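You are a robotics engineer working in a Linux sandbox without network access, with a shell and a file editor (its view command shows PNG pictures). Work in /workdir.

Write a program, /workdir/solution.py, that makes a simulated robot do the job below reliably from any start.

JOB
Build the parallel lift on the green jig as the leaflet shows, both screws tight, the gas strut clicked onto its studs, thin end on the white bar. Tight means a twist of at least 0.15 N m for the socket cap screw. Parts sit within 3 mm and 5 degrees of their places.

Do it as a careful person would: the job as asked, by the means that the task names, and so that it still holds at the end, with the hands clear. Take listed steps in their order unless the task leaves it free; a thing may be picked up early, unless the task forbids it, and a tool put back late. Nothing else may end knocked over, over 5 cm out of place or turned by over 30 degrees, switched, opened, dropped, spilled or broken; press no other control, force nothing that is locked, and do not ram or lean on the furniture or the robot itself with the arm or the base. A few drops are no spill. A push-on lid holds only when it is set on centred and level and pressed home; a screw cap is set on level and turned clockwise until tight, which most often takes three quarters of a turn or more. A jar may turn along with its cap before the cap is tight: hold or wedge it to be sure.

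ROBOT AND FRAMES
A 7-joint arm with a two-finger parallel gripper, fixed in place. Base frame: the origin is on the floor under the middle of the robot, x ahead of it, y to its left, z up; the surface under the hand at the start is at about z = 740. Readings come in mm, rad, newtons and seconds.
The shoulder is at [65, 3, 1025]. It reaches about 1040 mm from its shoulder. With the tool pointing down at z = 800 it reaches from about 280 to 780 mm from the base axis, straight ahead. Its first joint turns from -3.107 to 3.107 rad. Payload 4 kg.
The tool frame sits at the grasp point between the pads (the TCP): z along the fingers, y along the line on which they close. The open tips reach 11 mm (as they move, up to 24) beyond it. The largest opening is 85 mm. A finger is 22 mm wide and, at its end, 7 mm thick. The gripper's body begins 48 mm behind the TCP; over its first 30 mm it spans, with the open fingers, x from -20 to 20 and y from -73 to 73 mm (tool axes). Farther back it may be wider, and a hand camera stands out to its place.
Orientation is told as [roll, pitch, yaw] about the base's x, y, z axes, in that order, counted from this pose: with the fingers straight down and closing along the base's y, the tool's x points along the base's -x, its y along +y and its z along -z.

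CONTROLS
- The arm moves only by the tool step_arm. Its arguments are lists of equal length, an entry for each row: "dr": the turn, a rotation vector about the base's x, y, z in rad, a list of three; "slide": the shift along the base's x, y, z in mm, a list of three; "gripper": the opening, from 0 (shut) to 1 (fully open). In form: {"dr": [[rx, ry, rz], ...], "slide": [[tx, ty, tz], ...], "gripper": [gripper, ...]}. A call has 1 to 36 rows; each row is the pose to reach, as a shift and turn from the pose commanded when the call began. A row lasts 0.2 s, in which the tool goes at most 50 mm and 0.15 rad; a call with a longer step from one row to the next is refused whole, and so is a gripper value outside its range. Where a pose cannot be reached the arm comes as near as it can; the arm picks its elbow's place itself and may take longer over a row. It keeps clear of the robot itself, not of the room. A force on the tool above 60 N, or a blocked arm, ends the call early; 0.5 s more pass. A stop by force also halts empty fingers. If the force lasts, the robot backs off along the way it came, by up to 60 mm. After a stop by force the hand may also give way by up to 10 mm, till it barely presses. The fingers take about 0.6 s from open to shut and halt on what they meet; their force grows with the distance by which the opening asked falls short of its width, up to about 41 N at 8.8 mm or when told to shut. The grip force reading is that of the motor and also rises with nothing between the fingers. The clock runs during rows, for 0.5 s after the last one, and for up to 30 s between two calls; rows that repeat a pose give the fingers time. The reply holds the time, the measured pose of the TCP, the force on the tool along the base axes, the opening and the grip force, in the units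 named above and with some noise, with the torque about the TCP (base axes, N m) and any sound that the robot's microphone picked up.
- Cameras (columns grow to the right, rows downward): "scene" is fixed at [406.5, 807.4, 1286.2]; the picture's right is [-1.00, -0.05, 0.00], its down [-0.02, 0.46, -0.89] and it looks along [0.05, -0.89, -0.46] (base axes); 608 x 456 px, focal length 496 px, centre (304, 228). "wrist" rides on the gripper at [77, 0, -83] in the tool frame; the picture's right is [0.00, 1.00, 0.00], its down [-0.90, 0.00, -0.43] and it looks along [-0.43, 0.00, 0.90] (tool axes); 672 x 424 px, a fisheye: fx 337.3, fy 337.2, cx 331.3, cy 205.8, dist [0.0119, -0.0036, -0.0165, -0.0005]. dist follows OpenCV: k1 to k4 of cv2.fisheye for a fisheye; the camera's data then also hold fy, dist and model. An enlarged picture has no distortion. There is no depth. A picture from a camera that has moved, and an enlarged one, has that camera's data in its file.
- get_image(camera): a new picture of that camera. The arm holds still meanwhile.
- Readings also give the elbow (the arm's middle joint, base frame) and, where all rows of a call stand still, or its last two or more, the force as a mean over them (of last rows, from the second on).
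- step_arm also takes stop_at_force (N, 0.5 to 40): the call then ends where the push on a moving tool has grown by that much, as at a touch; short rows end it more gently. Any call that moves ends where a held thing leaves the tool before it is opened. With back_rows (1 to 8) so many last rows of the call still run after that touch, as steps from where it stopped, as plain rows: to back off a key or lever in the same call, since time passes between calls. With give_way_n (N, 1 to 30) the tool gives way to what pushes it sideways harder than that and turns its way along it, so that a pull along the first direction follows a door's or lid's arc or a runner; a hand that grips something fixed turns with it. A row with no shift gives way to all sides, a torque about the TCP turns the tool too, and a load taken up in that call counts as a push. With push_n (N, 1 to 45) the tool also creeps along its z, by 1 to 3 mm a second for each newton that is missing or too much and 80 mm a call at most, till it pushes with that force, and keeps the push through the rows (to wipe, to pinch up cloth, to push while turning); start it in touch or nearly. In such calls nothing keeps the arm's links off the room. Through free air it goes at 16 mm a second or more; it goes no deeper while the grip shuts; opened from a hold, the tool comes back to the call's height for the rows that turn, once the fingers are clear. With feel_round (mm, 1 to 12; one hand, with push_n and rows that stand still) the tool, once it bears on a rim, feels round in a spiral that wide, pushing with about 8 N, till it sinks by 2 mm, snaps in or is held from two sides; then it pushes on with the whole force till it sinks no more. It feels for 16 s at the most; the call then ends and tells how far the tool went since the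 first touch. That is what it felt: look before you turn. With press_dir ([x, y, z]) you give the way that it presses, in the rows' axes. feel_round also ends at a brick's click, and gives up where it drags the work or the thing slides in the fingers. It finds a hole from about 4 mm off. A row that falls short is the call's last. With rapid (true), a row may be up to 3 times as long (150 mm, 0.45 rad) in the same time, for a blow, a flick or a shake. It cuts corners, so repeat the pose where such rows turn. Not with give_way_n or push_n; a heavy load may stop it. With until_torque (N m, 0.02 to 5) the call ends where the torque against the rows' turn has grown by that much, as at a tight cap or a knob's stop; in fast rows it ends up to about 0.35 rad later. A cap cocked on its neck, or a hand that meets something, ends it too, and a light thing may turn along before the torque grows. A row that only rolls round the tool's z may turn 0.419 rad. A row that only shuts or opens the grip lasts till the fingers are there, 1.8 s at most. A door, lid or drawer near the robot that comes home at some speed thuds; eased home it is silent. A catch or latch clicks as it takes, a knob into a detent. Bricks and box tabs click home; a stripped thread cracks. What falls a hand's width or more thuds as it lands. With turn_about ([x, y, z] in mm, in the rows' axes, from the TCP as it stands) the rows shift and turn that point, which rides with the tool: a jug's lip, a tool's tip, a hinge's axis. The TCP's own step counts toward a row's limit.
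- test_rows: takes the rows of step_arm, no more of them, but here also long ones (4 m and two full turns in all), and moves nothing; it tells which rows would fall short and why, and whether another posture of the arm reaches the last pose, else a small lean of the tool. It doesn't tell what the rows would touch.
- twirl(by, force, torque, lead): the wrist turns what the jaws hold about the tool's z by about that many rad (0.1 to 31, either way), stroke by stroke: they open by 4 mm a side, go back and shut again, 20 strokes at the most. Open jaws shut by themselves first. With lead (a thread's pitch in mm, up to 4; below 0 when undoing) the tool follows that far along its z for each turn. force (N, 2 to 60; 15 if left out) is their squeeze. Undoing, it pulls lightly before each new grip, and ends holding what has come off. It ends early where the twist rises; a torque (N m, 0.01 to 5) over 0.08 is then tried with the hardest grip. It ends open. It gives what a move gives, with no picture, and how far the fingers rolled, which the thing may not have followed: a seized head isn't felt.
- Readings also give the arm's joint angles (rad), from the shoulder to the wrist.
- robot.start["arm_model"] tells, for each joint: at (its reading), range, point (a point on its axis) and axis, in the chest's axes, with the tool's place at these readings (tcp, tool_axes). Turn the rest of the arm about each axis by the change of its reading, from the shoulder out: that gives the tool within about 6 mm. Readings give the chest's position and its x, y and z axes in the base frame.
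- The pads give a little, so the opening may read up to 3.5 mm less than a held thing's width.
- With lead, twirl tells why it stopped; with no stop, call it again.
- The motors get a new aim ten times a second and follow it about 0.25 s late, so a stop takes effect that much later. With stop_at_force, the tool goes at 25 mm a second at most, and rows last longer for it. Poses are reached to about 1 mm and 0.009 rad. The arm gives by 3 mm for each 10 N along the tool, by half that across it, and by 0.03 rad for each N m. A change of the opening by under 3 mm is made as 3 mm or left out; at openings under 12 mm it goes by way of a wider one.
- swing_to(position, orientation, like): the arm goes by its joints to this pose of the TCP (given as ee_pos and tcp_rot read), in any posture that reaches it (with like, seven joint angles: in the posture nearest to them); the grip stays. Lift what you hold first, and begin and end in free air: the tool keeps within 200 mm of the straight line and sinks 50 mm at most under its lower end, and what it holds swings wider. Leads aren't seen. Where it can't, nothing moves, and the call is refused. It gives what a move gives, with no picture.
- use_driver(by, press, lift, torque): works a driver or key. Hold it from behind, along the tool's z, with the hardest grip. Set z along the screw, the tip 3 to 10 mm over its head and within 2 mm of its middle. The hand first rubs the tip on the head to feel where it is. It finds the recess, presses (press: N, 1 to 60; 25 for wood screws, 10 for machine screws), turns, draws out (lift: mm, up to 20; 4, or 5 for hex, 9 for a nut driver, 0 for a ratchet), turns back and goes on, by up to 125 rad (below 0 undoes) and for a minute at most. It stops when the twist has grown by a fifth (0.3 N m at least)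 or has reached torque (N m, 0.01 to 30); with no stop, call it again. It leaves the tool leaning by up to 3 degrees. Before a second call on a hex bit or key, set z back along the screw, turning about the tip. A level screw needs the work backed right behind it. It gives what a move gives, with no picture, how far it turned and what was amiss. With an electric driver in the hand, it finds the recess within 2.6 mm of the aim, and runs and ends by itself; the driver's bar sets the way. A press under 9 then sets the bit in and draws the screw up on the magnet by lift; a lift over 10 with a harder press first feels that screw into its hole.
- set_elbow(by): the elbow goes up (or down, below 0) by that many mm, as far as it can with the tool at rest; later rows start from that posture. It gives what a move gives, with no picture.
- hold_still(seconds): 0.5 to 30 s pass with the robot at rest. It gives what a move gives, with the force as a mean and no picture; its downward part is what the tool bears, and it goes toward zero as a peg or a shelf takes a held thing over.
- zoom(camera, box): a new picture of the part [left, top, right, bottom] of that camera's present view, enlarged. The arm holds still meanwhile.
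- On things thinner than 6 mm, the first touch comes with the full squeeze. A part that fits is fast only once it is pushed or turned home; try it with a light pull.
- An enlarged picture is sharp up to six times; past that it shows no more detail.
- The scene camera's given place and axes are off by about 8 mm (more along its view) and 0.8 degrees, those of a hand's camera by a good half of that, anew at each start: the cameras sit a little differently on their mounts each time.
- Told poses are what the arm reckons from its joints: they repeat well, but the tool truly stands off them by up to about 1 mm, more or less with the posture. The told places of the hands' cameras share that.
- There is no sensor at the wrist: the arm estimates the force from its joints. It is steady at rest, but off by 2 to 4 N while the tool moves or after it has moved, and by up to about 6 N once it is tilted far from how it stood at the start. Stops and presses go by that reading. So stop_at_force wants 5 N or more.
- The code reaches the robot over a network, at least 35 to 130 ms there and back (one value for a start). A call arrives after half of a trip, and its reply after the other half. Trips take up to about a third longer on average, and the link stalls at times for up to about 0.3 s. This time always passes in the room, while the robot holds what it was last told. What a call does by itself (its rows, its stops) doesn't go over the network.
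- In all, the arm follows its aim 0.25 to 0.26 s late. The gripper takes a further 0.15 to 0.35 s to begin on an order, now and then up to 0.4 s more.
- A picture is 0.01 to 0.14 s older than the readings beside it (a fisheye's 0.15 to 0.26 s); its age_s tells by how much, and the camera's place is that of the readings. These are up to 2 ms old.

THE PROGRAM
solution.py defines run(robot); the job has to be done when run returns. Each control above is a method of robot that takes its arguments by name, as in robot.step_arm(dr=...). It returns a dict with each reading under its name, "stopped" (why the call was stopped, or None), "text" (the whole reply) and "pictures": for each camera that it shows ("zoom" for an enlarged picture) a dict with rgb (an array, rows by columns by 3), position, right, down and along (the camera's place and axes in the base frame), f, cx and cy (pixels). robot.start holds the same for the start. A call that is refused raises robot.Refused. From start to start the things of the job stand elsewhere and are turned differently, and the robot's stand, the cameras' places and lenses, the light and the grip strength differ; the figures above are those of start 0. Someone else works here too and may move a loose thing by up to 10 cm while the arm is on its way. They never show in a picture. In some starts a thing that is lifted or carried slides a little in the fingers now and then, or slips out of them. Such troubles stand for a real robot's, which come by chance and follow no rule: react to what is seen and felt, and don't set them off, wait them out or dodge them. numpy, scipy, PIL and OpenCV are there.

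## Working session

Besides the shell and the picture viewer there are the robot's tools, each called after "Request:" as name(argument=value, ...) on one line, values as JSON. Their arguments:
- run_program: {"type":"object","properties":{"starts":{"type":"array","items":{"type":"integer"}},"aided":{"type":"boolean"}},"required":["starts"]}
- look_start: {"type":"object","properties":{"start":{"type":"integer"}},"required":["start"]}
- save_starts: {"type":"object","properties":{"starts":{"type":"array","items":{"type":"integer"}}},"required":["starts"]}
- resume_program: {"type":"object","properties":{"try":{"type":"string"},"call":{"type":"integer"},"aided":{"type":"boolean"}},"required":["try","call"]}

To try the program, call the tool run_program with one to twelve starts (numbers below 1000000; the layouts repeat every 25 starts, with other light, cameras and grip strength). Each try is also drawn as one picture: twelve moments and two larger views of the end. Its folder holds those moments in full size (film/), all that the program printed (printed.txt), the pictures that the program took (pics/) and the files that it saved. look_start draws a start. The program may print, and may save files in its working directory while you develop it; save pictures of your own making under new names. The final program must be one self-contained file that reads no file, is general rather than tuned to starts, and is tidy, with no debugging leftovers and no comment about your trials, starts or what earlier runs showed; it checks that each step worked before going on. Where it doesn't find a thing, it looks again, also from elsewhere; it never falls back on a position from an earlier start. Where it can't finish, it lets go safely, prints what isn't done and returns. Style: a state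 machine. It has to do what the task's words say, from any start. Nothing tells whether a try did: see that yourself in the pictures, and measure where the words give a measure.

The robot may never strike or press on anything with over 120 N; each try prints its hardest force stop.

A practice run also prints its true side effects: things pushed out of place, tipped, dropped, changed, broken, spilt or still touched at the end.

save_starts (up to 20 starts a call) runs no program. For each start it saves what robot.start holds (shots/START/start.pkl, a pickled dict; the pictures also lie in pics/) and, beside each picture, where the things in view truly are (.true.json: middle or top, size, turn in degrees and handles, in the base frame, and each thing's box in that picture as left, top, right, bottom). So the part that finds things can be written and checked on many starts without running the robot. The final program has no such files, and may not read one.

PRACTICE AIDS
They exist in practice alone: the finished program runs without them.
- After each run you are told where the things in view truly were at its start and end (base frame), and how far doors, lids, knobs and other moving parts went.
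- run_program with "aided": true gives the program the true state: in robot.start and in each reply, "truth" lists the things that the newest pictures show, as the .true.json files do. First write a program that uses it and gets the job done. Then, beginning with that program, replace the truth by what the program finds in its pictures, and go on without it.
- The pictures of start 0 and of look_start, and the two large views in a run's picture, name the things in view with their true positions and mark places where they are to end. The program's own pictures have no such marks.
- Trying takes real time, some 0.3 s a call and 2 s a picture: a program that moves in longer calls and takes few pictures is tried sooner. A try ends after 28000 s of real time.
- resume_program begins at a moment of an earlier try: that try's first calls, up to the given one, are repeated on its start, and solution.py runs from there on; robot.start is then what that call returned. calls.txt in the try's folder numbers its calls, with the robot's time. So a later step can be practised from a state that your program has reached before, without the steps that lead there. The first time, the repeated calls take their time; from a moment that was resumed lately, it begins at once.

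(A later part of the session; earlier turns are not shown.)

```bash
cd /workdir && cat src/d_vision.py
```

```text
# ---------------------------------------------------------------------------------------
# Seeing
# ---------------------------------------------------------------------------------------

# Each colour as ranges of (lightness, warmth, greenness), counted from the table's own.
COLOURS = {"table": ((-9, 9), (-0.16, 0.2), (-0.09, 0.09)),
           "brass": ((-9, 9), (0.22, 9), (0.07, 9)),
           "orange": ((-9, 9), (0.55, 9), (-9, 0.1)),
           "blue": ((-9, 9), (-9, -0.8), (-9, 9)),
           "green": ((-0.9, 9), (-0.8, -0.2), (0.07, 9)),
           "steel": ((-9, 9), (-0.8, -0.16), (-9, 0.06)),
           "white": ((0.15, 9), (-0.8, -0.16), (-9, 0.06)),
           "grey": ((-0.6, 0.2), (-0.8, -0.16), (-9, 0.07)),
           "black": ((-9, -0.6), (-0.8, 0.1), (-9, 0.09))}
SHADED = {"white": "steel", "grey": "steel"}
COLOUR_BLUR = (0.16, 0.1, 0.04)
EDGE_WEIGHTS = np.array([1.0, 1.5, 2.0])
SIGHT_STEPS = np.array([1, 2.5, 5, 8, 12, 17, 23, 30, 38, 48, 60, 75, 90, 110])[:, None, None]


def colour_features(rgb):
    r, g, b = cv2.split(np.log(cv2.GaussianBlur(rgb.astype(np.float32), (0, 0), 0.7) + 6))
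    return cv2.merge([(r + g + b) / 3, r - b, g - (r + b) / 2])


def table_colour(pictures):
    """The table is the warmest of the large surfaces in view."""
    pixels = np.vstack([colour_features(p["rgb"])[::6, ::6].reshape(-1, 3) for p in pictures])
    counts, bins = np.histogram(pixels[:, 1], np.arange(-0.5, 1.5, 0.02))
    counts = ndimage.gaussian_filter1d(counts.astype(float), 1.5)
    peaks = (counts == ndimage.maximum_filter1d(counts, 9)) & (counts > 0.15 * counts.max())
    warmth = bins[np.flatnonzero(peaks)[-1]] + 0.01
    return np.median(pixels[np.abs(pixels[:, 1] - warmth) < 0.06], axis=0)


class View:
    """An enlarged picture of the wrist camera."""

    def __init__(self, picture, tool, opening, table, correction=np.eye(4)):
        self.told = pose(picture["position"],
                         np.c_[picture["right"], picture["down"], picture["along"]])
        self.camera = self.told @ correction
        self.f = picture["f"]
        self.middle = np.array([picture["cx"], picture["cy"]]) - 0.5
        self.features = colour_features(picture["rgb"]) - np.float32(table)
        self.size = np.array(self.features.shape[1::-1])
        self.tool, self.maps = tool, {}
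        self.clear = 1 - self.cover([apply(tool, part) for part in finger_parts(opening)], 1.5)

    @property
    def eye(self):
        return self.camera[:3, 3]

    def project(self, points):
        p = apply(inverse(self.camera), points)
        return self.middle + self.f * p[..., :2] / np.maximum(p[..., 2:], 1.0)

    def scale(self, points):
        """Pixels to the millimetre at these points."""
        return self.f / np.maximum(apply(inverse(self.camera), points)[..., 2], 1.0)

    def cover(self, clouds, margin):
        """A mask of the convex hulls of point clouds, grown by a margin in mm."""
        mask = np.zeros(self.size[::-1], np.uint8)
        for cloud in clouds:
            cloud = cloud[self.scale(cloud) < self.f / 20]
            if len(cloud) > 2:
                hull = cv2.convexHull(np.int32(np.clip(self.project(cloud), -9000, 9000)))
                cv2.fillConvexPoly(mask, hull, 1)
                grown = int(2 * margin * np.median(self.scale(cloud))) + 1
                cv2.polylines(mask, [hull], True, 1, min(grown, 200))
        return mask.astype(np.float32)

    def colour(self, name):
        """How well each pixel suits a colour, from 0 to 1."""
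        if name not in self.maps:
            suits = np.ones(self.size[::-1], np.float32)
            for x, (low, high), blur in zip(cv2.split(self.features), COLOURS[name], COLOUR_BLUR):
                suits *= np.clip(np.minimum(x - low, high - x) / (2 * blur) + 0.5, 0, 1)
            self.maps = dict([*self.maps.items()][-2:] + [(name, suits)])
        return self.maps[name]

    def shows(self, points, border=4):
        uv = self.project(points).reshape(-1, 2)
        inside = np.all((uv > border) & (uv < self.size - 1 - border), axis=1)
        return inside & (sample(self.clear, uv[:, None])[:, 0] > 0.99)

    def flatten(self, image, corner, size, step, height):
        """The image as it falls on a level plane, with columns along x and rows along y."""
        intrinsic = np.array([[self.f, 0, self.middle[0]], [0, self.f, self.middle[1]], [0, 0, 1]])
        plane = self.camera[:3, :3].T @ np.c_[EX * step, EY * step, np.r_[corner, height] - self.eye]
        blur = 0.4 * step * self.f / abs(self.eye[2] - height)
        flat = cv2.warpPerspective(cv2.GaussianBlur(image, (0, 0), blur), intrinsic @ plane,
                                   tuple(size), flags=cv2.INTER_LINEAR | cv2.WARP_INVERSE_MAP)
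        columns, rows = np.ogrid[:size[0], :size[1]]
        return flat * (plane[2, 0] * columns + plane[2, 1] * rows + plane[2, 2] > 0).T


def sample(image, uv):
    uv = np.float32(uv)
    return cv2.remap(image, uv[..., 0], uv[..., 1], cv2.INTER_LINEAR,
                     borderMode=cv2.BORDER_REPLICATE)


class Outline:
    """The edges of a thing that a view should show."""

    def __init__(self, thing, view, others=()):
        eye = apply(inverse(thing.pose), view.eye)
        pieces = [(*block.silhouette(eye), SHADED.get(block.colour, block.colour or ""))
                  for block in thing.shape.blocks if block.colour != "bulk"]
        pieces += [(ring.points, ring.tangents, "" if ring.solid else "hole")
                   for ring in thing.shape.rings if eye[2] > ring.centre[2]]
        points = apply(thing.pose, np.vstack([piece[0] for piece in pieces]))
        tangents = np.vstack([piece[1] for piece in pieces]) @ thing.pose[:3, :3].T
        colours = np.concatenate([[piece[2]] * len(piece[0]) for piece in pieces])
        piece_of = np.repeat(np.arange(len(pieces)), [len(piece[0]) for piece in pieces])
        sight = points + SIGHT_STEPS * unit(view.eye - points)
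        exposed = np.ones(len(points), bool)
        if thing.shape.blocks:
            exposed = thing.distance(sight).min(axis=0) > -0.8
        seen = exposed & view.shows(points)
        for other in others:
            if (other is not thing and np.linalg.norm(other.centre - thing.centre)
                    < other.shape.radius + thing.shape.radius + 60):
                seen &= other.distance(sight).min(axis=0) > -0.5
        self.view, self.share = view, seen.sum() / max(exposed.sum(), 1)
        self.points, self.colours, self.piece_of = points[seen], colours[seen], piece_of[seen]
        self.uv, self.scale = view.project(self.points), view.scale(self.points)
        run = unit(view.project(self.points + 0.1 * tangents[seen]) - self.uv)
        self.outward = np.c_[-run[:, 1], run[:, 0]]

    def across(self, offsets):
        """Pixels at offsets in mm from each edge point, outward."""
        return self.uv[:, None] + np.multiply.outer(self.scale, offsets)[..., None] * self.outward[:, None]

    def own_colour(self, offsets):
        result = np.zeros((len(self.points), len(offsets)))
        for name in set(self.colours) & set(COLOURS):
            of = self.colours == name
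            result[of] = sample(self.view.colour(name), self.across(offsets)[of])
        return result

    def strength(self, offsets, blur):
        """How much the picture looks like this edge at each offset, from 0 to 1."""
        sigma = max(blur, 0.9 / self.scale.mean()) / (offsets[1] - offsets[0])

        def step(profile):
            return ndimage.gaussian_filter1d(profile, sigma, axis=1, order=1) * sigma * 2.5

        change = step(sample(self.view.features, self.across(offsets)))
        size = np.linalg.norm(change * EDGE_WEIGHTS, axis=2)
        hole = self.colours == "hole"
        size[hole] *= np.where(change[hole, :, 0] > 0, 1.0, 0.3)
        coloured = np.isin(self.colours, list(COLOURS))[:, None]
        return (np.where(coloured, 0.5, 1.0) * size / (size + 0.3)
                + 0.5 * np.clip(-step(self.own_colour(offsets)), 0, 1))

    def response(self, centre, freedom):
        """How far each edge point moves outward for a step along each freedom."""
        moves = freedom[:, None, 3:] + np.cross(freedom[:, None, :3], self.points - centre)
        shift = (self.view.project(self.points + 0.1 * moves) - self.uv) / 0.1
        return (np.sum(shift * self.outward, axis=2) / self.scale).T


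def freedoms(thing, shifts=(EX, EY), turns=(EZ,)):
    """Ways in which a thing may be off, each scaled to move it by about a millimetre."""
    if thing.shape.round_about_z:
        turns = [axis for axis in turns if abs(unit(axis) @ thing.pose[:3, 2]) < 0.9]
    return np.array([np.r_[0, 0, 0, shift] for shift in shifts]
                    + [np.r_[axis / thing.shape.radius, 0, 0, 0] for axis in turns])


def nudged(thing, twist):
    turn = rot(twist[:3])
    return pose(thing.centre + twist[3:] - turn @ thing.centre, turn) @ thing.pose


def fit(thing, views, reach, freedom=None, others=()):
    """Moves a thing by up to about reach till its edges lie on those in the views."""
    thing = Thing(thing.shape, thing.pose, 0.0)
    freedom = freedoms(thing) if freedom is None else freedom
    dice = np.random.default_rng(0)
    for span in [s for s in (reach, reach / 2.5, reach / 6) if s > 0.9] + [0.8, 0.5]:
        outlines = [o for o in (Outline(thing, v, others) for v in views) if len(o.points) > 5]
        if not outlines:
            return thing
        offsets = np.linspace(-2 * span - 0.6, 2 * span + 0.6, 101)
        strength = np.vstack([o.strength(offsets, span / 7) for o in outlines])
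        response = np.vstack([o.response(thing.centre, freedom) for o in outlines])
        rows, best = np.arange(len(strength))[:, None], np.zeros(len(freedom))
        for spread, count in ((1.0, 1200), (0.35, 300), (0.12, 200), (0.04, 100), (0.015, 100)):
            trials = best + dice.uniform(-1, 1, (count, len(best))) * span * spread
            trials[0] = best
            at = np.clip((response @ trials.T - offsets[0]) / (offsets[1] - offsets[0]), 0, 99.99)
            index = at.astype(int)
            value = strength[rows, index] + (at - index) * np.diff(strength)[rows, index]
            merit = value.mean(axis=0) - 0.004 * np.sum((trials / span) ** 2, axis=1)
            best = trials[merit.argmax()]
        thing.pose = nudged(thing, best @ freedom)
    thing.sharpness = merit.max()
    piece_of = np.concatenate([o.piece_of for o in outlines])
    thing.weakest = min((value[piece_of == k, merit.argmax()].mean()
                         for k in np.flatnonzero(np.bincount(piece_of) > 20)), default=0.0)
    thing.score, thing.share = agreement(thing, views, others)
    return thing


def agreement(thing, views, others=()):
    """How well the colours on both sides of a thing's outline suit it, and how much is seen."""
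    votes, share = [np.zeros(8)], 0.0
    for view in views:
        outline = Outline(thing, view, others)
        coloured = np.isin(outline.colours, list(COLOURS))
        if coloured.any():
            depth = max(1.0, 1.8 / outline.scale.mean(), thing.shape.radius / 60)
            sides = outline.own_colour(depth * np.array([-1.6, -1.0, 1.0, 1.6]))[coloured]
            votes.append(np.clip(sides[:, :2].max(axis=1) - sides[:, 2:].min(axis=1), 0, 1))
        share = max(share, outline.share)
    return np.concatenate(votes).mean(), share


def chart(views, colour, corner, size, step, height, known=()):
    """A level map of a colour from all views: 1 where it is, -1 where not, 0 where unseen."""
    total, weight = np.zeros((2, size[1], size[0]), np.float32)
    x, y = np.meshgrid(*(c + step * np.arange(n, dtype=np.float32) for c, n in zip(corner, size)))
    for view in views:
        hiding = [np.c_[c[:, :2], np.maximum(c[:, 2], height)] for thing in known
                  for c in (apply(thing.pose, b.corners) for b in thing.shape.blocks)
                  if c[:, 2].max() > height - 2]
        clear = view.clear * (1 - view.cover(hiding, 1.0))
        steep = 1 / (1 + ((x - view.eye[0]) ** 2 + (y - view.eye[1]) ** 2)
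                     / (view.eye[2] - height) ** 2) ** 3
        total += steep * view.flatten(clear * (2 * view.colour(colour) - 1), corner, size, step, height)
        weight += steep * view.flatten(clear, corner, size, step, height)
    return total / (weight + 0.02)


def stencils(shape, at, step, height):
    """For each colour of a shape, weights that reward it inside and punish it around."""
    half = int((shape.radius + 12) / step) + 2
    centre = apply(at, shape.centre)
    names = sorted({b.colour for b in shape.blocks} & set(COLOURS))
    painted = np.zeros((2 * half + 1,) * 2, np.uint8)
    for block in shape.blocks:
        corners = apply(at, block.corners)
        corners = corners[corners[:, 2] < height + 45]
        if block.colour in names:
            hull = cv2.convexHull(np.int32(((corners - centre)[:, :2] / step + half) * 16))
            cv2.fillConvexPoly(painted, hull, 1 + names.index(block.colour), shift=4)
    result = {}
    for k, name in enumerate(names):
        inside = painted == k + 1
        gap = ndimage.distance_transform_edt(painted == 0 if name == "steel" else ~inside)
        around = (gap > 0) & (ndimage.distance_transform_edt(~inside) <= 4)
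        result[name] = np.float32(inside / inside.sum() - around / around.sum()) / 2 / len(names)
    return result


def table_outline(views, jig):
    """The convex outline of the table on which the jig stands, as far as it is seen."""
    corner, size, step = np.array([100, -1000]), (300, 500), 4
    bare = chart(views, "table", corner, size, step, TABLE_HEIGHT) > 0.3
    bare = ndimage.binary_opening(bare, iterations=1)
    under_jig = np.zeros(bare.shape, np.uint8)
    cv2.fillConvexPoly(under_jig, cv2.convexHull(np.int32((jig.corners[:, :2] - corner) / step)), 1)
    patches, _ = ndimage.label(bare | ndimage.binary_dilation(under_jig, iterations=6))
    rows, columns = np.nonzero(bare & (patches == patches[under_jig > 0][0]))
    return cv2.convexHull(np.float32(corner + step * np.c_[columns, rows]))[:, 0]


def candidates(shape, rest, floor, views, centre, extent, count, known, table=None):
    """The best matches for a shape in one resting pose, on a map round a centre."""
    base = raised(rest, floor)
    tops = [apply(base, b.corners)[:, 2] for b in shape.blocks if b.colour]
    height = max(tops[0].max() - 3, floor + 4) if shape is not LEAFLET else floor + 4
    step = np.clip(shape.radius / 22, 1.2, 4.0)
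    corner = np.asarray(centre[:2]) - extent
    size = np.int32(2 * np.asarray(extent) / step * np.ones(2))
    charts, best, best_yaw = {}, np.full(size[::-1], -1.0, np.float32), np.zeros(size[::-1])
    on_table = np.full(size[::-1], table is None, np.float32)
    if table is not None:
        cv2.fillConvexPoly(on_table, np.int32(np.round((table - corner) / step)), 1)
    for yaw in shape.yaws(rest):
        score = 0
        for name, weights in stencils(shape, flat_pose(0, 0, 0, yaw) @ base, step, height).items():
            if name not in charts:
                charts[name] = np.minimum(chart(views, name, corner, size, step, height, known),
                                          2 * on_table - 1)
            score = score + cv2.filter2D(charts[name], -1, weights, borderType=cv2.BORDER_CONSTANT)
        best_yaw[score > best] = yaw
        best = np.maximum(best, score)
    peaks = np.argwhere((best == ndimage.maximum_filter(best, 9)) & (best > 0.2))
    found = []
    for row, column in sorted(peaks, key=lambda p: -best[p[0], p[1]])[:count]:
        thing = Thing(shape, flat_pose(0, 0, 0, best_yaw[row, column]) @ base, best[row, column])
        thing.pose = shifted(thing.pose, np.r_[corner + step * np.array([column, row])
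                                               - thing.centre[:2], 0])
        found.append(thing)
    return found


def reversed_thing(thing):
    return Thing(thing.shape, nudged(thing, np.r_[EZ * np.pi, 0, 0, 0]))


def best_views(thing, views, count=2):
    """The views that show most of a thing, and most steeply."""
    def merit(view):
        return view.shows(thing.corners).mean() * (1 + unit(view.eye - thing.centre)[2])
    return [view for view in sorted(views, key=merit, reverse=True)[:count] if merit(view) > 0.3]


def mark_at(ring, at, views, reach, others):
    """Where the middle of a ring of a thing at a known pose really lies, or None."""
    mark = Thing(Shape("mark", [], [ring]), at)
    mark = fit(mark, views, reach, freedoms(mark, turns=()), others)
    return mark.centre if mark.share > 0.6 and mark.sharpness > 0.3 else None


def sight_jig(jig, view):
    """The pixels at which a view shows the jig's holes."""
    jig = fit(jig, [view], 22, freedoms(jig, turns=()))
    jig = fit(jig, [view], 10, freedoms(jig, (EX, EY, EZ)))
    marks = [(ring, mark_at(ring, jig.pose, [view], 1.5, [jig])) for ring in JIG.rings]
    return [(view, ring.centre, view.project(at)) for ring, at in marks
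            if at is not None and jig.score > 0.5]


def calibrate(jig, sightings, height_doubt):
    """Finds how the camera really sits on its mount, and the jig's exact pose with it."""
    views = list({id(s[0]): s[0] for s in sightings}.values())

    def unpack(x):
        return pose(x[:3], rot(x[3:6] / 1000)), nudged(jig, np.r_[0, 0, x[6] / 1000, x[7:10]])

    def misfit(x):
        correction, at = unpack(x)
        errors = [x[:3] / 6, x[3:6] / 10, [x[9] / height_doubt], x[10:] / 0.4]
        for view, point, pixel in sightings:
            slip = x[10:].reshape(-1, 3)[views.index(view)]
            p = apply(inverse(view.told @ correction), apply(at, point) + slip)
            errors.append((p[:2] - (pixel - view.middle) / view.f * p[2]) / 0.15)
        return np.concatenate(errors)

    result = least_squares(misfit, np.zeros(10 + 3 * len(views)), loss="soft_l1", f_scale=2.0)
    return (*unpack(result.x), 0.15 * np.median(np.abs(result.fun[-2 * len(sightings):])))


def refine(thing, views, reach, others):
    """Fits a rough match, whichever way round suits best."""
    views = best_views(thing, views, 3)
    trials = [thing]
    if thing.shape.spin == np.pi and len(thing.shape.yaws(thing.pose)) > 1:
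        trials.append(reversed_thing(thing))
    if thing.shape is LEAFLET:
        trials = [Thing(LEAFLET, thing.pose @ pose(EY * aside)) for aside in range(-120, 121, 40)]
    return max((fit(trial, views, reach, None, others) for trial in trials),
               key=lambda t: t.sharpness * len(t.shape.blocks) + t.score)


def overlaps(thing, other):
    return (np.mean(other.distance(thing.corners * 0.6 + thing.centre * 0.4) < 0) > 0.25
            and not (other.shape is DOWEL_BOARD and thing.upright))


def find(shape, views, centre, extent, floors, known, count, table):
    """Up to count things of a shape round a centre that are not among the known ones."""
    rough = [thing for rest in shape.rests for floor in floors
             for thing in candidates(shape, rest, floor, views, centre, extent, count + 3, known, table)]
    fitted = [(refine(thing, views, 4 + shape.radius / 14, known), thing.score) for thing in rough]
    found = []
    for thing, _ in sorted(fitted, key=lambda pair: -pair[0].score - pair[0].sharpness - pair[1]):
        if thing.score > 0.3 and not any(overlaps(thing, other) for other in found + known):
            found.append(thing)
    return found


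def relocate(thing, views, others):
    """Fits a thing that lies about where it is thought to, in close views."""
    trials = [fit(thing, views, 7, None, others)]
    if thing.shape.round_about_z:
        trials += [near for near in find(thing.shape, views, thing.centre, 45, [thing.rest_height],
                                         others, 0, None)
                   if np.linalg.norm(near.centre - thing.centre) < 25]
    return max(trials, key=lambda t: t.score + t.sharpness)


def seen_in_hand(thing, tool, view):
    """A held thing as a view shows it: it can slide along the pads and turn between them."""
    x, y, z = tool[:3, :3].T
    slid = fit(thing, [view], 5, freedoms(thing, (x, z, y / 8), (y, z / 4)))
    still = fit(thing, [view], 0.5, freedoms(thing, (x,), ()))
    return thing
```

```bash
cd /workdir && cat src/e_planner.py
```

```text
# ---------------------------------------------------------------------------------------
# Planning grasps and ways
# ---------------------------------------------------------------------------------------

PAD_HALF = 11.0
LEAST_GAP = 0.6
ROOMY = 7.0
SIGHT_LINES = np.array([(-np.sin(slant), 0, np.cos(slant)) for slant in (0.01, 0.2, 0.4, 0.54)])


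class Grasp:
    """A tool pose in the frame of a thing.

    Its use is to "place" the thing exactly, only to "shift" it, or only to "drag" it.
    """

    def __init__(self, tool, width, cost, use):
        self.tool, self.width, self.cost, self.use = tool, width, cost, use


def pinches(rest, points, width, depths, pitches, rolls=(0,), headings=(0, np.pi), use="place"):
    """Grasps of a resting thing at points, the pads reaching down past them by a depth.

    Points and depths that come earlier in their lists are preferred.
    """
    found = []
    pitches = sorted({side * pitch for pitch in pitches for side in (1, -1)})
    for (i, point), (k, depth), pitch, roll, heading in itertools.product(
            enumerate(points), enumerate(depths), pitches, rolls, headings):
        depth = (depth - (width / 2 + 10) * abs(np.sin(roll))) / np.cos(roll)
        sine, cosine = abs(np.sin(pitch)), np.cos(pitch)
        aside = max(0, PAD_HALF - depth / (sine + cosine)) * min(1, abs(pitch) / 0.7)
        bite = (depth - (PAD_HALF - aside) * sine) / cosine
        if bite > 2:
            axes = tool_axes(heading, pitch, roll)
            on_pad = np.array([-np.sign(pitch) * aside, 0, tip_reach(width) - bite])
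            tool = inverse(rest) @ pose(apply(rest, point) - axes @ on_pad, axes)
            cost = (0.2 * i + 0.5 * k + 1.2 * abs(pitch) + 3 * abs(roll) + 0.3 * (pitch < 0)
                    + (use == "shift"))
            found.append(Grasp(tool, width, cost, use))
    return sorted(found, key=lambda grasp: grasp.cost)


@functools.lru_cache(maxsize=None)
def grasps_of(shape, upright):
    flat, side = shape.rests[0], shape.rests[-1]

    def end_to_end(length, depth):
        return pinches(side, [(0, y, length / 2) for y in (0, 6, -6)], length, [depth], (0, 0.2, 0.4, 0.6),
                       headings=(np.pi / 2, -np.pi / 2), use="shift")

    if shape is DOWEL and upright:
        return pinches(flat, [EZ * 38], 10, [12], (0, 0.2, 0.4, 0.6), headings=[0])
    if shape is DOWEL:
        return (pinches(side, [EZ * 33, EZ * 25], 10, [4.2], (0, 0.3, 0.7, 0.85))
                + pinches(side, [EZ * 12, EZ * 42], 10, [4.2], (0, 0.3), use="shift")
                + end_to_end(50, 4.2))
    if shape is BUSH and upright:
        return pinches(flat, [EZ * 22.5], 22.8, [5.5, 9], (0, 0.2, 0.4, 0.6, 0.8), headings=[0])
    if shape is BUSH:
        return pinches(side, [EZ * 22.5], 22.8, [9.5], (0, 0.3, 0.6, 0.75, 0.9)) + end_to_end(25, 8)
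    if shape is SCREW:
        return (pinches(side, [EZ * 25], 13, [6.0], (0, 0.25, 0.5, 0.75, 0.84, 0.95), (0, 0.15, -0.15))
                + pinches(side, [EZ * 7], 7.8, [3.8], [0], use="shift") + end_to_end(28, 4.8))
    if shape is PLATE:
        points = [(x, 0, 4) for x in (0, 12, -12, 30, -30, 44, -44)]
        return (pinches(flat, points, 42, [6.5, 3.2], (0, 0.15, 0.3, 0.45, 0.6, 0.75, 0.9, 1.05))
                + pinches(flat, points[:3], 42, [9.5, 13], (0, 0.3, 0.6), (0.14, -0.14, 0.28, -0.28),
                          use="shift"))
    if shape is STRUT:
        return (pinches(flat, [(x, 0, 8.5) for x in (-20, -8, -34, 2, -48)], 17, [7.4],
                        (0, 0.2, 0.4, 0.6, 0.8, 1.0), (0, 0.22, -0.22))
                + pinches(flat, [(x, 0, 8) for x in (-STRUT_SOCKET, STRUT_SOCKET)], 17.6, [6.5],
                          (0.5, 0.75, 1.0, 1.15), headings=np.arange(16) * np.pi / 8, use="drag"))
    return (pinches(flat, [(x, 0, 12) for x in (0, 12, -12, 26, -26)], 28, [9, 3.2],
                    (0, 0.2, 0.4, 0.6, 0.8))
            + pinches(flat, [(x, 0, 10) for x in (110, -110, 55, -55)], 28, [8.5], (0, 0.3, 0.6, 0.9),
                      (0, 0.15, -0.15), use="drag"))


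def likenesses(shape, at):
    """The poses in which a shape looks just as it does at this one."""
    if shape.round_about_z and at[2, 2] > 0.9:
        return [at @ flat_pose(0, 0, 0, k * np.pi / 8) for k in range(16)]
    if shape is DOWEL:
        return [at, at @ pose(EZ * 50, rot(EX * np.pi))]
    return [at, at @ flat_pose(0, 0, 0, np.pi)] if shape.spin < np.pi else [at]


def as_gripped(grasp, lay):
    """A thing's pose in the tool's frame once the jaws have centred it and squared it up."""
    pads, error = EZ * (tip_reach(grasp.width) - 5), lay @ grasp.tool
    return (pose(apply(error, pads) * [1, 0, 1], rot(EY * rotvec(error[:3, :3])[1]))
            @ pose(-pads) @ inverse(grasp.tool))


class Stance:
    """How the hand stands at one end of a move: the thing's pose, and the opening there."""

    def __init__(self, cost=np.inf, at=None, opening=None):
        self.cost, self.at, self.opening = cost, at, opening


class Move:
    """A way to take a thing from one stance to another; final if that is its place."""

    def __init__(self, thing, grasp, source, target, final):
        self.thing, self.grasp, self.final = thing, grasp, final
        self.source, self.target = source, target
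        self.cost = grasp.cost + source.cost + target.cost


def cheapest(options):
    options = [option for option in options if option and np.isfinite(option.cost)]
    return min(options, key=lambda option: option.cost, default=None)


class Planner:
    """Chooses grasps and ways that the arm reaches and that keep clear of the known things."""

    def __init__(self, hand):
        self.hand = hand
        self.things = []
        self.floor = TABLE_HEIGHT
        self.table = None

    def others(self, thing):
        return [other for other in self.things if other is not thing]

    def gap(self, balls, things, most=ROOMY):
        for thing in things:
            most = thing.gap(*balls, most)
        return most

    def stance(self, shape, at, grasp, things):
        """The cost of holding a thing at a pose and of opening the fingers there."""
        tool = at @ grasp.tool
        strain = self.hand.strain(tool) + min(self.hand.strain(raised(tool, 45)), 1e9) / 2
        if strain > 50 or tool[2, 2] > -0.35:
            return Stance()
        strain += 1.5 * np.arccos(-(SIGHT_LINES @ tool[2, :3]).min())
        shut = self.gap(self.hand.balls(tool, grasp.width), things)
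        best = Stance()
        for play in (7, 4.5, 2.5) if shut >= LEAST_GAP else ():
            opening = grasp.width + 2 * play
            centres, radii = balls = self.hand.balls(tool, opening)
            gap = min(shut, self.gap(balls, things))
            if (gap >= LEAST_GAP and (centres[:, 2] - radii).min() > self.floor + 0.2
                    and self.gap(balls, [Thing(shape, at)]) > (1.5 if grasp.use == "place" else -3)):
                cost = strain + 2.5 * (1 - gap / ROOMY) ** 2 + 0.15 * (7 - play)
                best = cheapest([best, Stance(cost, at, opening)])
                if gap > 4.5:
                    break
        return best

    def best_stance(self, shape, poses, grasp, things):
        best = Stance()
        strains = [self.hand.strain(at @ grasp.tool) for at in poses]
        for k in np.argsort(strains):
            if strains[k] < best.cost:
                best = cheapest([best, self.stance(shape, poses[k], grasp, things)]) or best
        return best

    def sources(self, thing, things, drags=False):
        """Each grasp by which a thing can be taken where it lies, with its stance."""
        poses = likenesses(thing.shape, thing.pose)
        for grasp in grasps_of(thing.shape, bool(thing.upright)):
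            if (grasp.use == "drag") == drags:
                stance = self.best_stance(thing.shape, poses, grasp, things)
                if np.isfinite(stance.cost):
                    yield grasp, stance

    def direct(self, thing, slot, things, targets):
        """The best move of a thing straight to its place; targets remembers the stances there."""
        best = None
        for grasp in grasps_of(thing.shape, bool(thing.upright)):
            if grasp.use != "place" or best and grasp.cost > best.cost:
                continue
            if grasp not in targets:
                targets[grasp] = Stance()
                for k, short in enumerate(slot.release_heights):
                    stance = self.best_stance(
                        thing.shape, likenesses(thing.shape, raised(slot.pose, short)), grasp, things)
                    stance.cost += 0.5 * k
                    targets[grasp] = cheapest([targets[grasp], stance]) or stance
            if grasp.cost + targets[grasp].cost < (best.cost if best else np.inf):
                source = self.best_stance(thing.shape, likenesses(thing.shape, thing.pose), grasp, things)
                best = cheapest([best, Move(thing, grasp, source, targets[grasp], True)])
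        return best

    def free_poses(self, thing, things):
        """Poses in which a thing could lie on the bare table, within easy reach."""
        rest = thing.shape.rests[0 if thing.upright else -1]
        spots = []
        for radius, azimuth in itertools.product(range(380, 741, 40), np.arange(-1.1, 1.11, 0.07)):
            spot = self.hand.round_shoulder(radius, azimuth, self.floor + 8)
            edge = cv2.pointPolygonTest(self.table, (spot[0], spot[1]), True)
            room = min(edge, self.gap((spot[None], np.zeros(1)), things, thing.shape.radius + 70))
            if room > min(thing.shape.radius, 60) + 15:
                spots.append((np.linalg.norm(spot - thing.centre) / 12 - room, tuple(spot)))
        chosen = []
        for _, spot in sorted(spots):
            if len(chosen) < 7 and all(np.linalg.norm(np.subtract(spot, c)) > 70 for c in chosen):
                chosen.append(spot)
        for spot, k in itertools.product(chosen, range(1 if thing.shape.round_about_z and thing.upright else 12)):
            at = flat_pose(0, 0, self.floor, k * np.pi / 6) @ rest
            laid = Thing(thing.shape, shifted(at, (spot - apply(at, thing.shape.centre)) * [1, 1, 0]))
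            if self.gap((laid.shell, np.zeros(len(laid.shell))), things, 15) >= 15:
                yield laid

    def staging(self, thing, slot, things, targets, grasps=None):
        """A move that lays a thing down elsewhere, so that it can go to its place from there."""
        grasps = grasps or sorted(self.sources(thing, things), key=lambda p: p[0].cost + p[1].cost)[:12]
        onward = []
        for laid in self.free_poses(thing, things) if grasps else ():
            move = self.direct(laid, slot, things, targets) if slot else None
            if move or not slot:
                onward.append(((move.cost if move else 0)
                               + np.linalg.norm(laid.centre - thing.centre) / 400, laid.pose))
        best = None
        for cost, at in sorted(onward, key=lambda option: option[0])[:30]:
            for (grasp, source), drop in itertools.product(grasps, (0, 3, 6.5, 10)):
                if not best or cost + drop + grasp.cost + source.cost < best.cost:
                    target = self.best_stance(
                        thing.shape, likenesses(thing.shape, raised(at, drop)), grasp, things)
                    target.cost += cost + drop
                    best = cheapest([best, Move(thing, grasp, source, target, False)])
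        return best

    def dragging(self, thing, things):
        """A move that draws a thing nearer along the table, and turns it towards the arm."""
        moves = []
        grasps = sorted(self.sources(thing, things, drags=True), key=lambda p: p[0].cost + p[1].cost)
        azimuth = self.hand.azimuth(thing.centre)
        for (grasp, source), pull, aside, turn in itertools.product(
                grasps[:3], (60, 110, 160), (-0.6, 0, 0.6), (-0.5, 0, 0.5)):
            held_at = apply(source.at @ grasp.tool, EZ * 20)
            at = (pose(held_at - pull * level(azimuth + aside)) @ flat_pose(0, 0, 0, turn)
                  @ pose(-held_at) @ source.at)
            target = self.stance(thing.shape, at, grasp, things)
            if np.isfinite(target.cost) and self.is_free(
                    self.hand.way(source.at @ grasp.tool, at @ grasp.tool, 15), target.opening,
                    Thing(thing.shape, inverse(grasp.tool)), things, 4):
                centre = apply(at, thing.shape.centre)
                target.cost += (self.hand.polar(pose(centre))[0] / 30
                                + 3 * abs(np.sin(bearing(at[:3, 0]) - self.hand.azimuth(centre))))
                moves.append(Move(thing, grasp, source, target, False))
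        return cheapest(moves)

    def next_move(self, parts, slot):
        """The best move towards filling a slot with one of the parts."""
        targets = {part: {} for part in parts}
        move = cheapest(self.direct(part, slot, self.others(part), targets[part]) for part in parts)
        if move and move.cost < 6:
            return move
        staged = cheapest(self.staging(part, slot, self.others(part), targets[part]) for part in parts)
        if staged:
            staged.cost += 1
        return cheapest([move, staged]) or cheapest(self.dragging(p, self.others(p)) for p in parts)

    def rescue(self, part, coming, slot, slots):
        """A move that takes a part away, if a coming thing would leave no good grasp of it."""
        if coming.distance(part.shell).min() > 90:
            return None
        now = self.others(part)
        if any(grasp.cost + stance.cost < 5 for grasp, stance in self.sources(part, now + [coming])):
            return None
        grasps = sorted(self.sources(part, now), key=lambda p: p[0].cost + p[1].cost)[:12]
        later = [s.thing for s in slots[:slots.index(slot)] if not s.filled]
        return self.staging(part, None, now + later, {}, grasps) if grasps else None

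    def is_free(self, poses, opening, load, things, margin):
        """Whether the arm reaches the poses, with the hand and its load clear of the things."""
        if any(np.isinf(self.hand.strain(tool)) for tool in poses):
            return False
        for tool in poses:
            centres, radii = self.hand.balls(tool, opening)
            if load:
                shell = apply(tool, load.shell)
                centres, radii = np.vstack([centres, shell]), np.r_[radii, np.zeros(len(shell))]
            if self.gap((centres, radii), things, margin) < margin:
                return False
        return True

    def lowest(self, tool, opening, load):
        centres, radii = self.hand.balls(tool, opening)
        return min((centres[:, 2] - radii).min(), apply(tool, load.shell)[:, 2].min() if load else np.inf)

    def stations(self, end, opening, load):
        """Poses by way of which the tool gets to the end: up, across and down."""
        hand = self.hand
        if self.lowest(hand.pose, opening, load) > self.floor + 70 < self.lowest(end, opening, load):
            if self.is_free(hand.way(hand.pose, end, 25), opening, load, self.things, 12):
                return [end]
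        for height, pull in sorted(itertools.product((76, 100, 130, 170, 220, 290), (0, 40, 100, 180, 280)),
                                   key=sum):
            ends = []
            for tool in (hand.pose, end):
                rise = max(0, self.floor + height - self.lowest(tool, opening, load))
                clear = max(0, min(rise, self.floor + 68 - self.lowest(tool, opening, load)))
                inward = min(pull, max(0, hand.polar(tool)[0] - 430))
                ends.append((raised(tool, clear if inward else rise),
                             shifted(tool, EZ * rise - inward * level(hand.azimuth(tool[:3, 3])))))
            high = [*ends[0], *ends[1][::-1]]
            across = [step for a, b in zip(high, high[1:]) for step in hand.way(a, b, 25)]
            if self.is_free(across[1:-1], opening, load, self.things, 6):
                return [t for t, after in zip(high, high[1:] + [end]) if not np.allclose(t, after)] + [end]
        return None

    def vantages(self, points, axes, distance, opening, load, lens):
        """Poses from which the camera sees the points, the steepest and least changed first."""
        target = points.mean(axis=0)
        outward = np.cross(level(self.hand.azimuth(target)), EZ)
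        options = []
        for lean, scale, slant, side in itertools.product(
                (0, 0.15, -0.15, 0.3, -0.3, 0.5, 0.75), (1, 0.85, 1.25), (0.08, 0.2, 0.32, 0.44, 0.54),
                (0, 0.2, -0.2, 0.4, -0.4)):
            leaning = rot(outward * lean) @ axes
            sight = leaning @ unit(np.array([-np.tan(slant), np.tan(side), 1]))
            tool = pose(target - scale * distance * sight - leaning @ CAMERA_MOUNT[:3, 3], leaning)
            cost = 3 * np.arccos(-sight[2]) + 4 * abs(lean) + abs(scale - 1) + self.hand.strain(tool) / 2
            options.append((cost, tool))
        for cost, tool in sorted(options, key=lambda option: option[0]):
            if np.isinf(cost):
                return
            pixels = fisheye_pixels(tool @ CAMERA_MOUNT, lens, points)
            if pixels.min() < 22 or pixels[:, 0].max() > 640 or pixels[:, 1].max() > 255:
                continue
            rays = np.linspace(points, apply(tool, CAMERA_MOUNT[:3, 3]), 40)[5:].reshape(-1, 3)
            hiding = [t for t in self.things if t.shape in (KEY, LEAFLET)]
            hiding += [Thing(load.shape, tool @ load.pose)] if load else []
            if (self.gap((rays, np.zeros(len(rays))), hiding) > 3
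                    and self.lowest(tool, opening, load) > self.floor + 30
                    and self.is_free([tool], opening, load, self.things, 9)):
                yield tool

    def poke(self, point, radius, opening):
        """The pose in which the finger tips lie on a level disc round a point."""
        options = []
        for k, pitch in itertools.product(range(-5, 6), (0, 0.1, 0.2, 0.3)):
            heading = self.hand.azimuth(point) + k * np.pi / 8
            axes = rot(np.cross(level(self.hand.azimuth(point)), EZ) * pitch) @ tool_axes(heading)
            tool = pose(point + EZ * radius * np.tan(pitch) - axes[:, 2] * tip_reach(opening), axes)
            cost = self.hand.strain(tool) + self.hand.strain(raised(tool, 40)) / 2 + 4 * pitch + 0.1 * abs(k)
            if np.isfinite(cost):
                gap = self.gap(self.hand.balls(raised(tool, 4), opening), self.things, 3.5)
                options.append(Stance(cost + 3.5 - gap, tool))
        best = cheapest(options)
        if not best:
            raise Trouble("the finger tips cannot reach a place that has to be pressed")
        return best.at
```

```bash
cd /workdir && sed -n 1,290p src/g_job.py
```

```text
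# ---------------------------------------------------------------------------------------
# The job
# ---------------------------------------------------------------------------------------

# What is on the table: the shape, how many, and how high above the table it usually rests.
STOCK = ((WHITE_BAR, 1, 0), (LEAFLET, 1, 0), (KEY, 1, 0), (PLATE, 2, 16), (DOWEL_BOARD, 1, 0),
         (PLATE_REST, 1, 0), (KEY_BOARD, 1, 0), (PLAIN_BAR, 1, 0), (STRUT, 1, 0), (BUSH, 4, 0),
         (DOWEL, 4, 4), (SCREW, 2, 0))
WORK_AREA = (660, 0), np.array([450, 750])
MOST_TROUBLES = 9
FIRM_PUSH = 46
SCREW_TORQUE, LEAST_TORQUE, SCREW_LEAD = 0.25, 0.18, 1.25


class Slot:
    """A part's place in the assembly.

    The part meets its counterpart at entry above that place, must sink by catch before it may
    be let go, and is let go at one of the release heights or where it bears with the push.
    The host is the thing by which the place is sighted, with a ring on it if there is one.
    """

    def __init__(self, name, shape, at, entry, catch, push, release_heights, host=None, ring=None):
        self.name, self.shape, self.thing = name, shape, Thing(shape, at)
        self.entry, self.catch, self.push = entry, catch, push
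        self.release_heights, self.host, self.ring = release_heights, host, ring
        self.filled = self.done = False
        self.proud = 0.0
        self.let_go_at = None
        self.tries = 0

    @property
    def pose(self):
        return self.thing.pose


def slots_on(jig):
    """The places of all parts, in the leaflet's order."""
    def at(xy, z, yaw=0.0):
        return jig.pose @ flat_pose(*xy, z, yaw)

    across = bearing(LINKS[1] - LINKS[0])
    stud = HOLE_OFFSET + BAR_STUD * level(across)[:2]
    dowels = [Slot("dowel %d" % (k + 1), DOWEL, at(hole, JIG_TOP), 12, 3.5, 20, (0, 4),
                   jig, JIG.rings[k]) for k, hole in enumerate(DOWEL_HOLES)]
    bars = [Slot(shape.name, shape, at(side * HOLE_OFFSET, LINK_TOP, across), 38, 30, 9, (0,))
            for shape, side in ((PLAIN_BAR, -1), (WHITE_BAR, 1))]
    bushes = [Slot("bush %d" % (k + 1), BUSH, at(hole, POST_TOP - 25), 37.6, 10, 16,
                   (2.5, 10, 17), dowels[k].thing) for k, hole in enumerate(DOWEL_HOLES)]
    plates = [Slot("plate %d" % (k + 1), PLATE, at(link, POST_TOP), 12.6, 6, 12, (0, 3),
                   jig, JIG.rings[4 + k]) for k, link in enumerate(LINKS)]
    screws = [Slot("screw %d" % (k + 1), SCREW, at(link, POST_TOP - 12), 20, 5, 7, (12, 14),
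                   plates[k].thing, PLATE.rings[2]) for k, link in enumerate(LINKS)]
    strut = Slot("strut", STRUT, at((BALL_POST + stud) / 2, 51.5, bearing(stud - BALL_POST)),
                 8, 4, 14, (0,))
    return dowels + bars + bushes + plates + screws + [strut]


def features_of(thing):
    """Groups of points to look at, one close view for each."""
    if thing.shape.radius < 75:
        return [thing.corners]
    along = thing.shape.corners[:, 0]
    return [thing.corners[side * along > along.max() - 30] for side in (1, -1)]


class Job:
    """The state machine: each state does one step, checks it and returns the next state."""

    def __init__(self, robot):
        self.robot = robot
        self.hand = Hand(robot)
        self.eye = Eye(robot, self.hand)
        self.planner = Planner(self.hand)
        self.jig = self.slot = self.move = self.load = None
        self.slots, self.shots, self.views, self.mirages = [], [], [], []
        self.surveys = self.troubles = 0

    def run(self):
        state = self.wake
        while state:
            try:
                state = state()
            except (Trouble, self.robot.Refused) as trouble:
                print("%s: %s" % (state.__name__, trouble))
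                self.troubles += 1
                state = self.recover if self.troubles < MOST_TROUBLES + 3 else self.give_up

    # ----- helpers -----

    @property
    def built(self):
        return [self.jig] + [slot.thing for slot in self.slots if slot.filled]

    def loose(self, shape):
        return [t for t in self.planner.things if t.shape is shape and t not in self.built]

    def way_to(self, end):
        opening = self.hand.opening if self.load else max(self.hand.opening, self.hand.asked_opening)
        return self.planner.stations(end, opening, self.load)

    def travel(self, end):
        stations = self.way_to(end)
        if not stations:
            raise Trouble("there is no free way")
        self.hand.go(*stations)
        if self.load and not self.holds():
            raise Trouble("the %s has left the fingers" % self.load.shape.name)

    def holds(self):
        return -4.0 < self.hand.opening - self.move.grasp.width < 2.5

    def look(self, points, axes, distance, margin):
        """Goes to where the camera sees the points well, and takes a view."""
        vantages = self.planner.vantages(points, axes, distance, self.hand.opening, self.load,
                                         self.eye.lens)
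        for tool in itertools.islice(vantages, 12):
            if self.way_to(tool):
                self.travel(tool)
                return self.eye.view(points, margin)
        raise Trouble("there is no place to look from")

    def take_stock(self, stock):
        """Finds the loose things in the latest survey."""
        views = [self.eye.develop(shot) for shot in self.shots]
        planner = self.planner
        planner.things, planner.table = self.built, table_outline(views, self.jig)
        for shape, count, height in stock:
            count -= sum(slot.filled and slot.shape is shape for slot in self.slots)
            if count:
                found = find(shape, views, *WORK_AREA, [planner.floor + height], planner.things,
                             count, planner.table)
                planner.things += sorted(found, key=lambda thing: sum(
                    m.shape is shape and np.linalg.norm(m.centre - thing.centre) < 8
                    for m in self.mirages))[:count]

    def push_down(self, point, radius, opening, above, firm, most=np.inf):
        """Presses with the finger tips on a spot that should come to lie at a point.

        Returns by how much it stays higher.
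        """
        hand = self.hand
        tool = self.planner.poke(point, radius, opening)
        hand.asked_opening = opening
        self.travel(raised(tool, above + 3))
        hand.settle(raised(tool, above + 3), 0.7)
        proud = np.inf
        for _ in range(6):
            hand.press(tool[:2, 3], tool[2, 3] - 5, most, steady=True,
                       until=lambda force: force > firm and hand.place[2] < tool[2, 3] + 0.8)
            before, proud = proud, min(proud, hand.pressed_to - tool[2, 3])
            if proud < 0.8 or proud > before - 0.3 or most < FIRM_PUSH:
                break
        hand.lift(12)
        return proud

    def reach_down(self, tool):
        if not self.hand.feel(tool):
            raise Trouble("the open fingers met something")
        self.hand.settle(tool, 0.7)

    def let_go(self):
        self.hand.grip(self.move.target.opening)
        self.load = None

    def rise(self):
        """Lifts the hand and its load straight up, clear of the parts."""
        lowest = self.planner.lowest(self.hand.pose, self.hand.opening, self.load)
        if lowest < self.planner.floor + 75:
            self.hand.lift(min(90, self.planner.floor + 78 - lowest))

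    def judge(self, proud):
        """Ends the work on a slot by the height at which its part has been felt."""
        slot = self.slot
        slot.tries += 1
        if abs(proud) < 1.8:
            slot.done, self.troubles = True, 0
            return self.choose
        slot.proud = proud
        if proud < 0 or slot.tries % 2 == 0:
            self.planner.things.remove(slot.thing)
            slot.filled = False
            if proud > 0:
                self.planner.things.append(Thing(slot.shape, raised(slot.pose, proud)))
                return self.choose
        raise Trouble("the %s is %.1f mm off its height" % (slot.name, proud))

    # ----- states: getting to know the table -----

    def wake(self):
        """Brings the arm into the posture with its elbow upright, high over the table."""
        for radius, height, azimuth in itertools.product(
                (500, 430), (1220, 1160), (0, self.hand.azimuth(self.hand.place))):
            try:
                self.hand.swing(self.eye.overlook(radius, azimuth, height, 0.44))
                return self.survey
            except self.robot.Refused:
                continue
        self.hand.go(self.eye.overlook(500, 0, 1220, 0.44))
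        return self.survey

    def survey(self):
        """Takes pictures of the whole table, each time from other places."""
        self.hand.asked_opening = FULL_OPENING
        azimuths = np.linspace(-0.95, 0.95, 5) + (0, 0.16, -0.16)[self.surveys % 3]
        self.surveys += 1
        self.shots = []
        for tool in ([self.eye.overlook(405, a, 1100, 0.36) for a in azimuths]
                     + [self.eye.overlook(640, a, 1180, 0.64) for a in azimuths[::-1]]):
            if self.way_to(tool):
                self.travel(tool)
                self.shots.append(self.eye.shoot(SURVEY_BOX))
        if len(self.shots) < 4:
            raise Trouble("the arm cannot look over the table")
        if self.slots:
            return self.find_parts
        self.eye.table_colour = table_colour([shot[0] for shot in self.shots])
        return self.find_jig

    def find_jig(self):
        views = [self.eye.develop(shot) for shot in self.shots]
        rough = candidates(JIG, np.eye(4), TABLE_HEIGHT, views, *WORK_AREA, 1, [])
        if not rough:
            raise Trouble("the jig is not to be seen")
        self.jig = rough[0]
        self.take_stock(STOCK[:3])
        centre = self.jig.centre
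        view = self.look(centre[None], tool_axes(self.hand.azimuth(centre), 0.44), 400, 250)
        best = max((fit(jig, [view], 25, freedoms(jig, (EX, EY, EZ)))
                    for jig in (self.jig, reversed_thing(self.jig))), key=lambda t: t.sharpness)
        if best.score < 0.4:
            raise Trouble("the jig is not where it seemed to be")
        self.jig.pose = raised(best.pose, TABLE_HEIGHT - best.pose[2, 3])
        self.views = [view]
        return self.measure_jig

    def measure_jig(self):
        """Sights the jig's holes from several sides and touches its plate."""
        for link, heading, pitch, roll in ((0, 0, 0, 0), (0, 0, 0.7, 0), (0, 1.5, 0, -0.2),
                                           (1, 0, 0, 0), (1, -1.5, 0, 0.2), (1, 1.9, 0, 0)):
            point = apply(self.jig.pose, [*LINKS[link], LINK_TOP])
            axes = tool_axes(self.hand.azimuth(point) + heading, pitch, roll)
            with contextlib.suppress(Trouble):
                self.views.append(self.look(point + box_corners((-30, 30), (-30, 30), [0]), axes, 215, 55))
        sightings = [s for view in self.views for s in sight_jig(self.jig, view)]
        if len(sightings) < 12:
            raise Trouble("too few of the jig's holes are to be seen")
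        self.jig.pose = calibrate(self.jig, sightings, 3.0)[1]
        self.jig.pose[2, 3] += self.push_down(apply(self.jig.pose, EZ * JIG_TOP), 11, 0, 6, 7, 7)
        self.eye.correction, self.jig.pose, misfit = calibrate(self.jig, sightings, 0.3)
        if misfit > 0.5 or abs(self.jig.pose[2, 3] - TABLE_HEIGHT) > 6:
            raise Trouble("the sightings of the jig do not agree")
        self.planner.floor = self.jig.pose[2, 3]
        self.slots = slots_on(self.jig)
        return self.find_parts

    def find_parts(self):
        self.take_stock(STOCK)
        return self.choose

    # ----- states: bringing a part to its place -----

    def choose(self):
        """Takes up the first step of the leaflet that is not done."""
        self.slot = slot = next((slot for slot in self.slots if not slot.done), None)
        if not slot:
            return self.withdraw
        self.hand.raise_elbow()
        if slot.filled:
            return {DOWEL: self.press_home, BUSH: self.press_home, PLATE: self.press_home,
                    SCREW: self.tighten, STRUT: self.click_on}.get(slot.shape, self.centre_bar)
        self.move = self.plan()
        return self.inspect

    def plan(self, only=None):
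        """The next move; parts that the coming one would hem in are moved away first."""
        planner, slot = self.planner, self.slot
        later = {s.shape: s for s in self.slots if not s.filled and s.shape is not slot.shape}
        for shape, its_slot in later.items():
            for part in [part for part in self.loose(shape) if only in (None, part)]:
                move = planner.rescue(part, slot.thing, its_slot, self.slots)
                if move:
                    return move
        parts = [part for part in self.loose(slot.shape) if only in (None, part)]
        if only and not parts:
            return None
        move = planner.next_move(parts, slot)
        if not move and not only:
```

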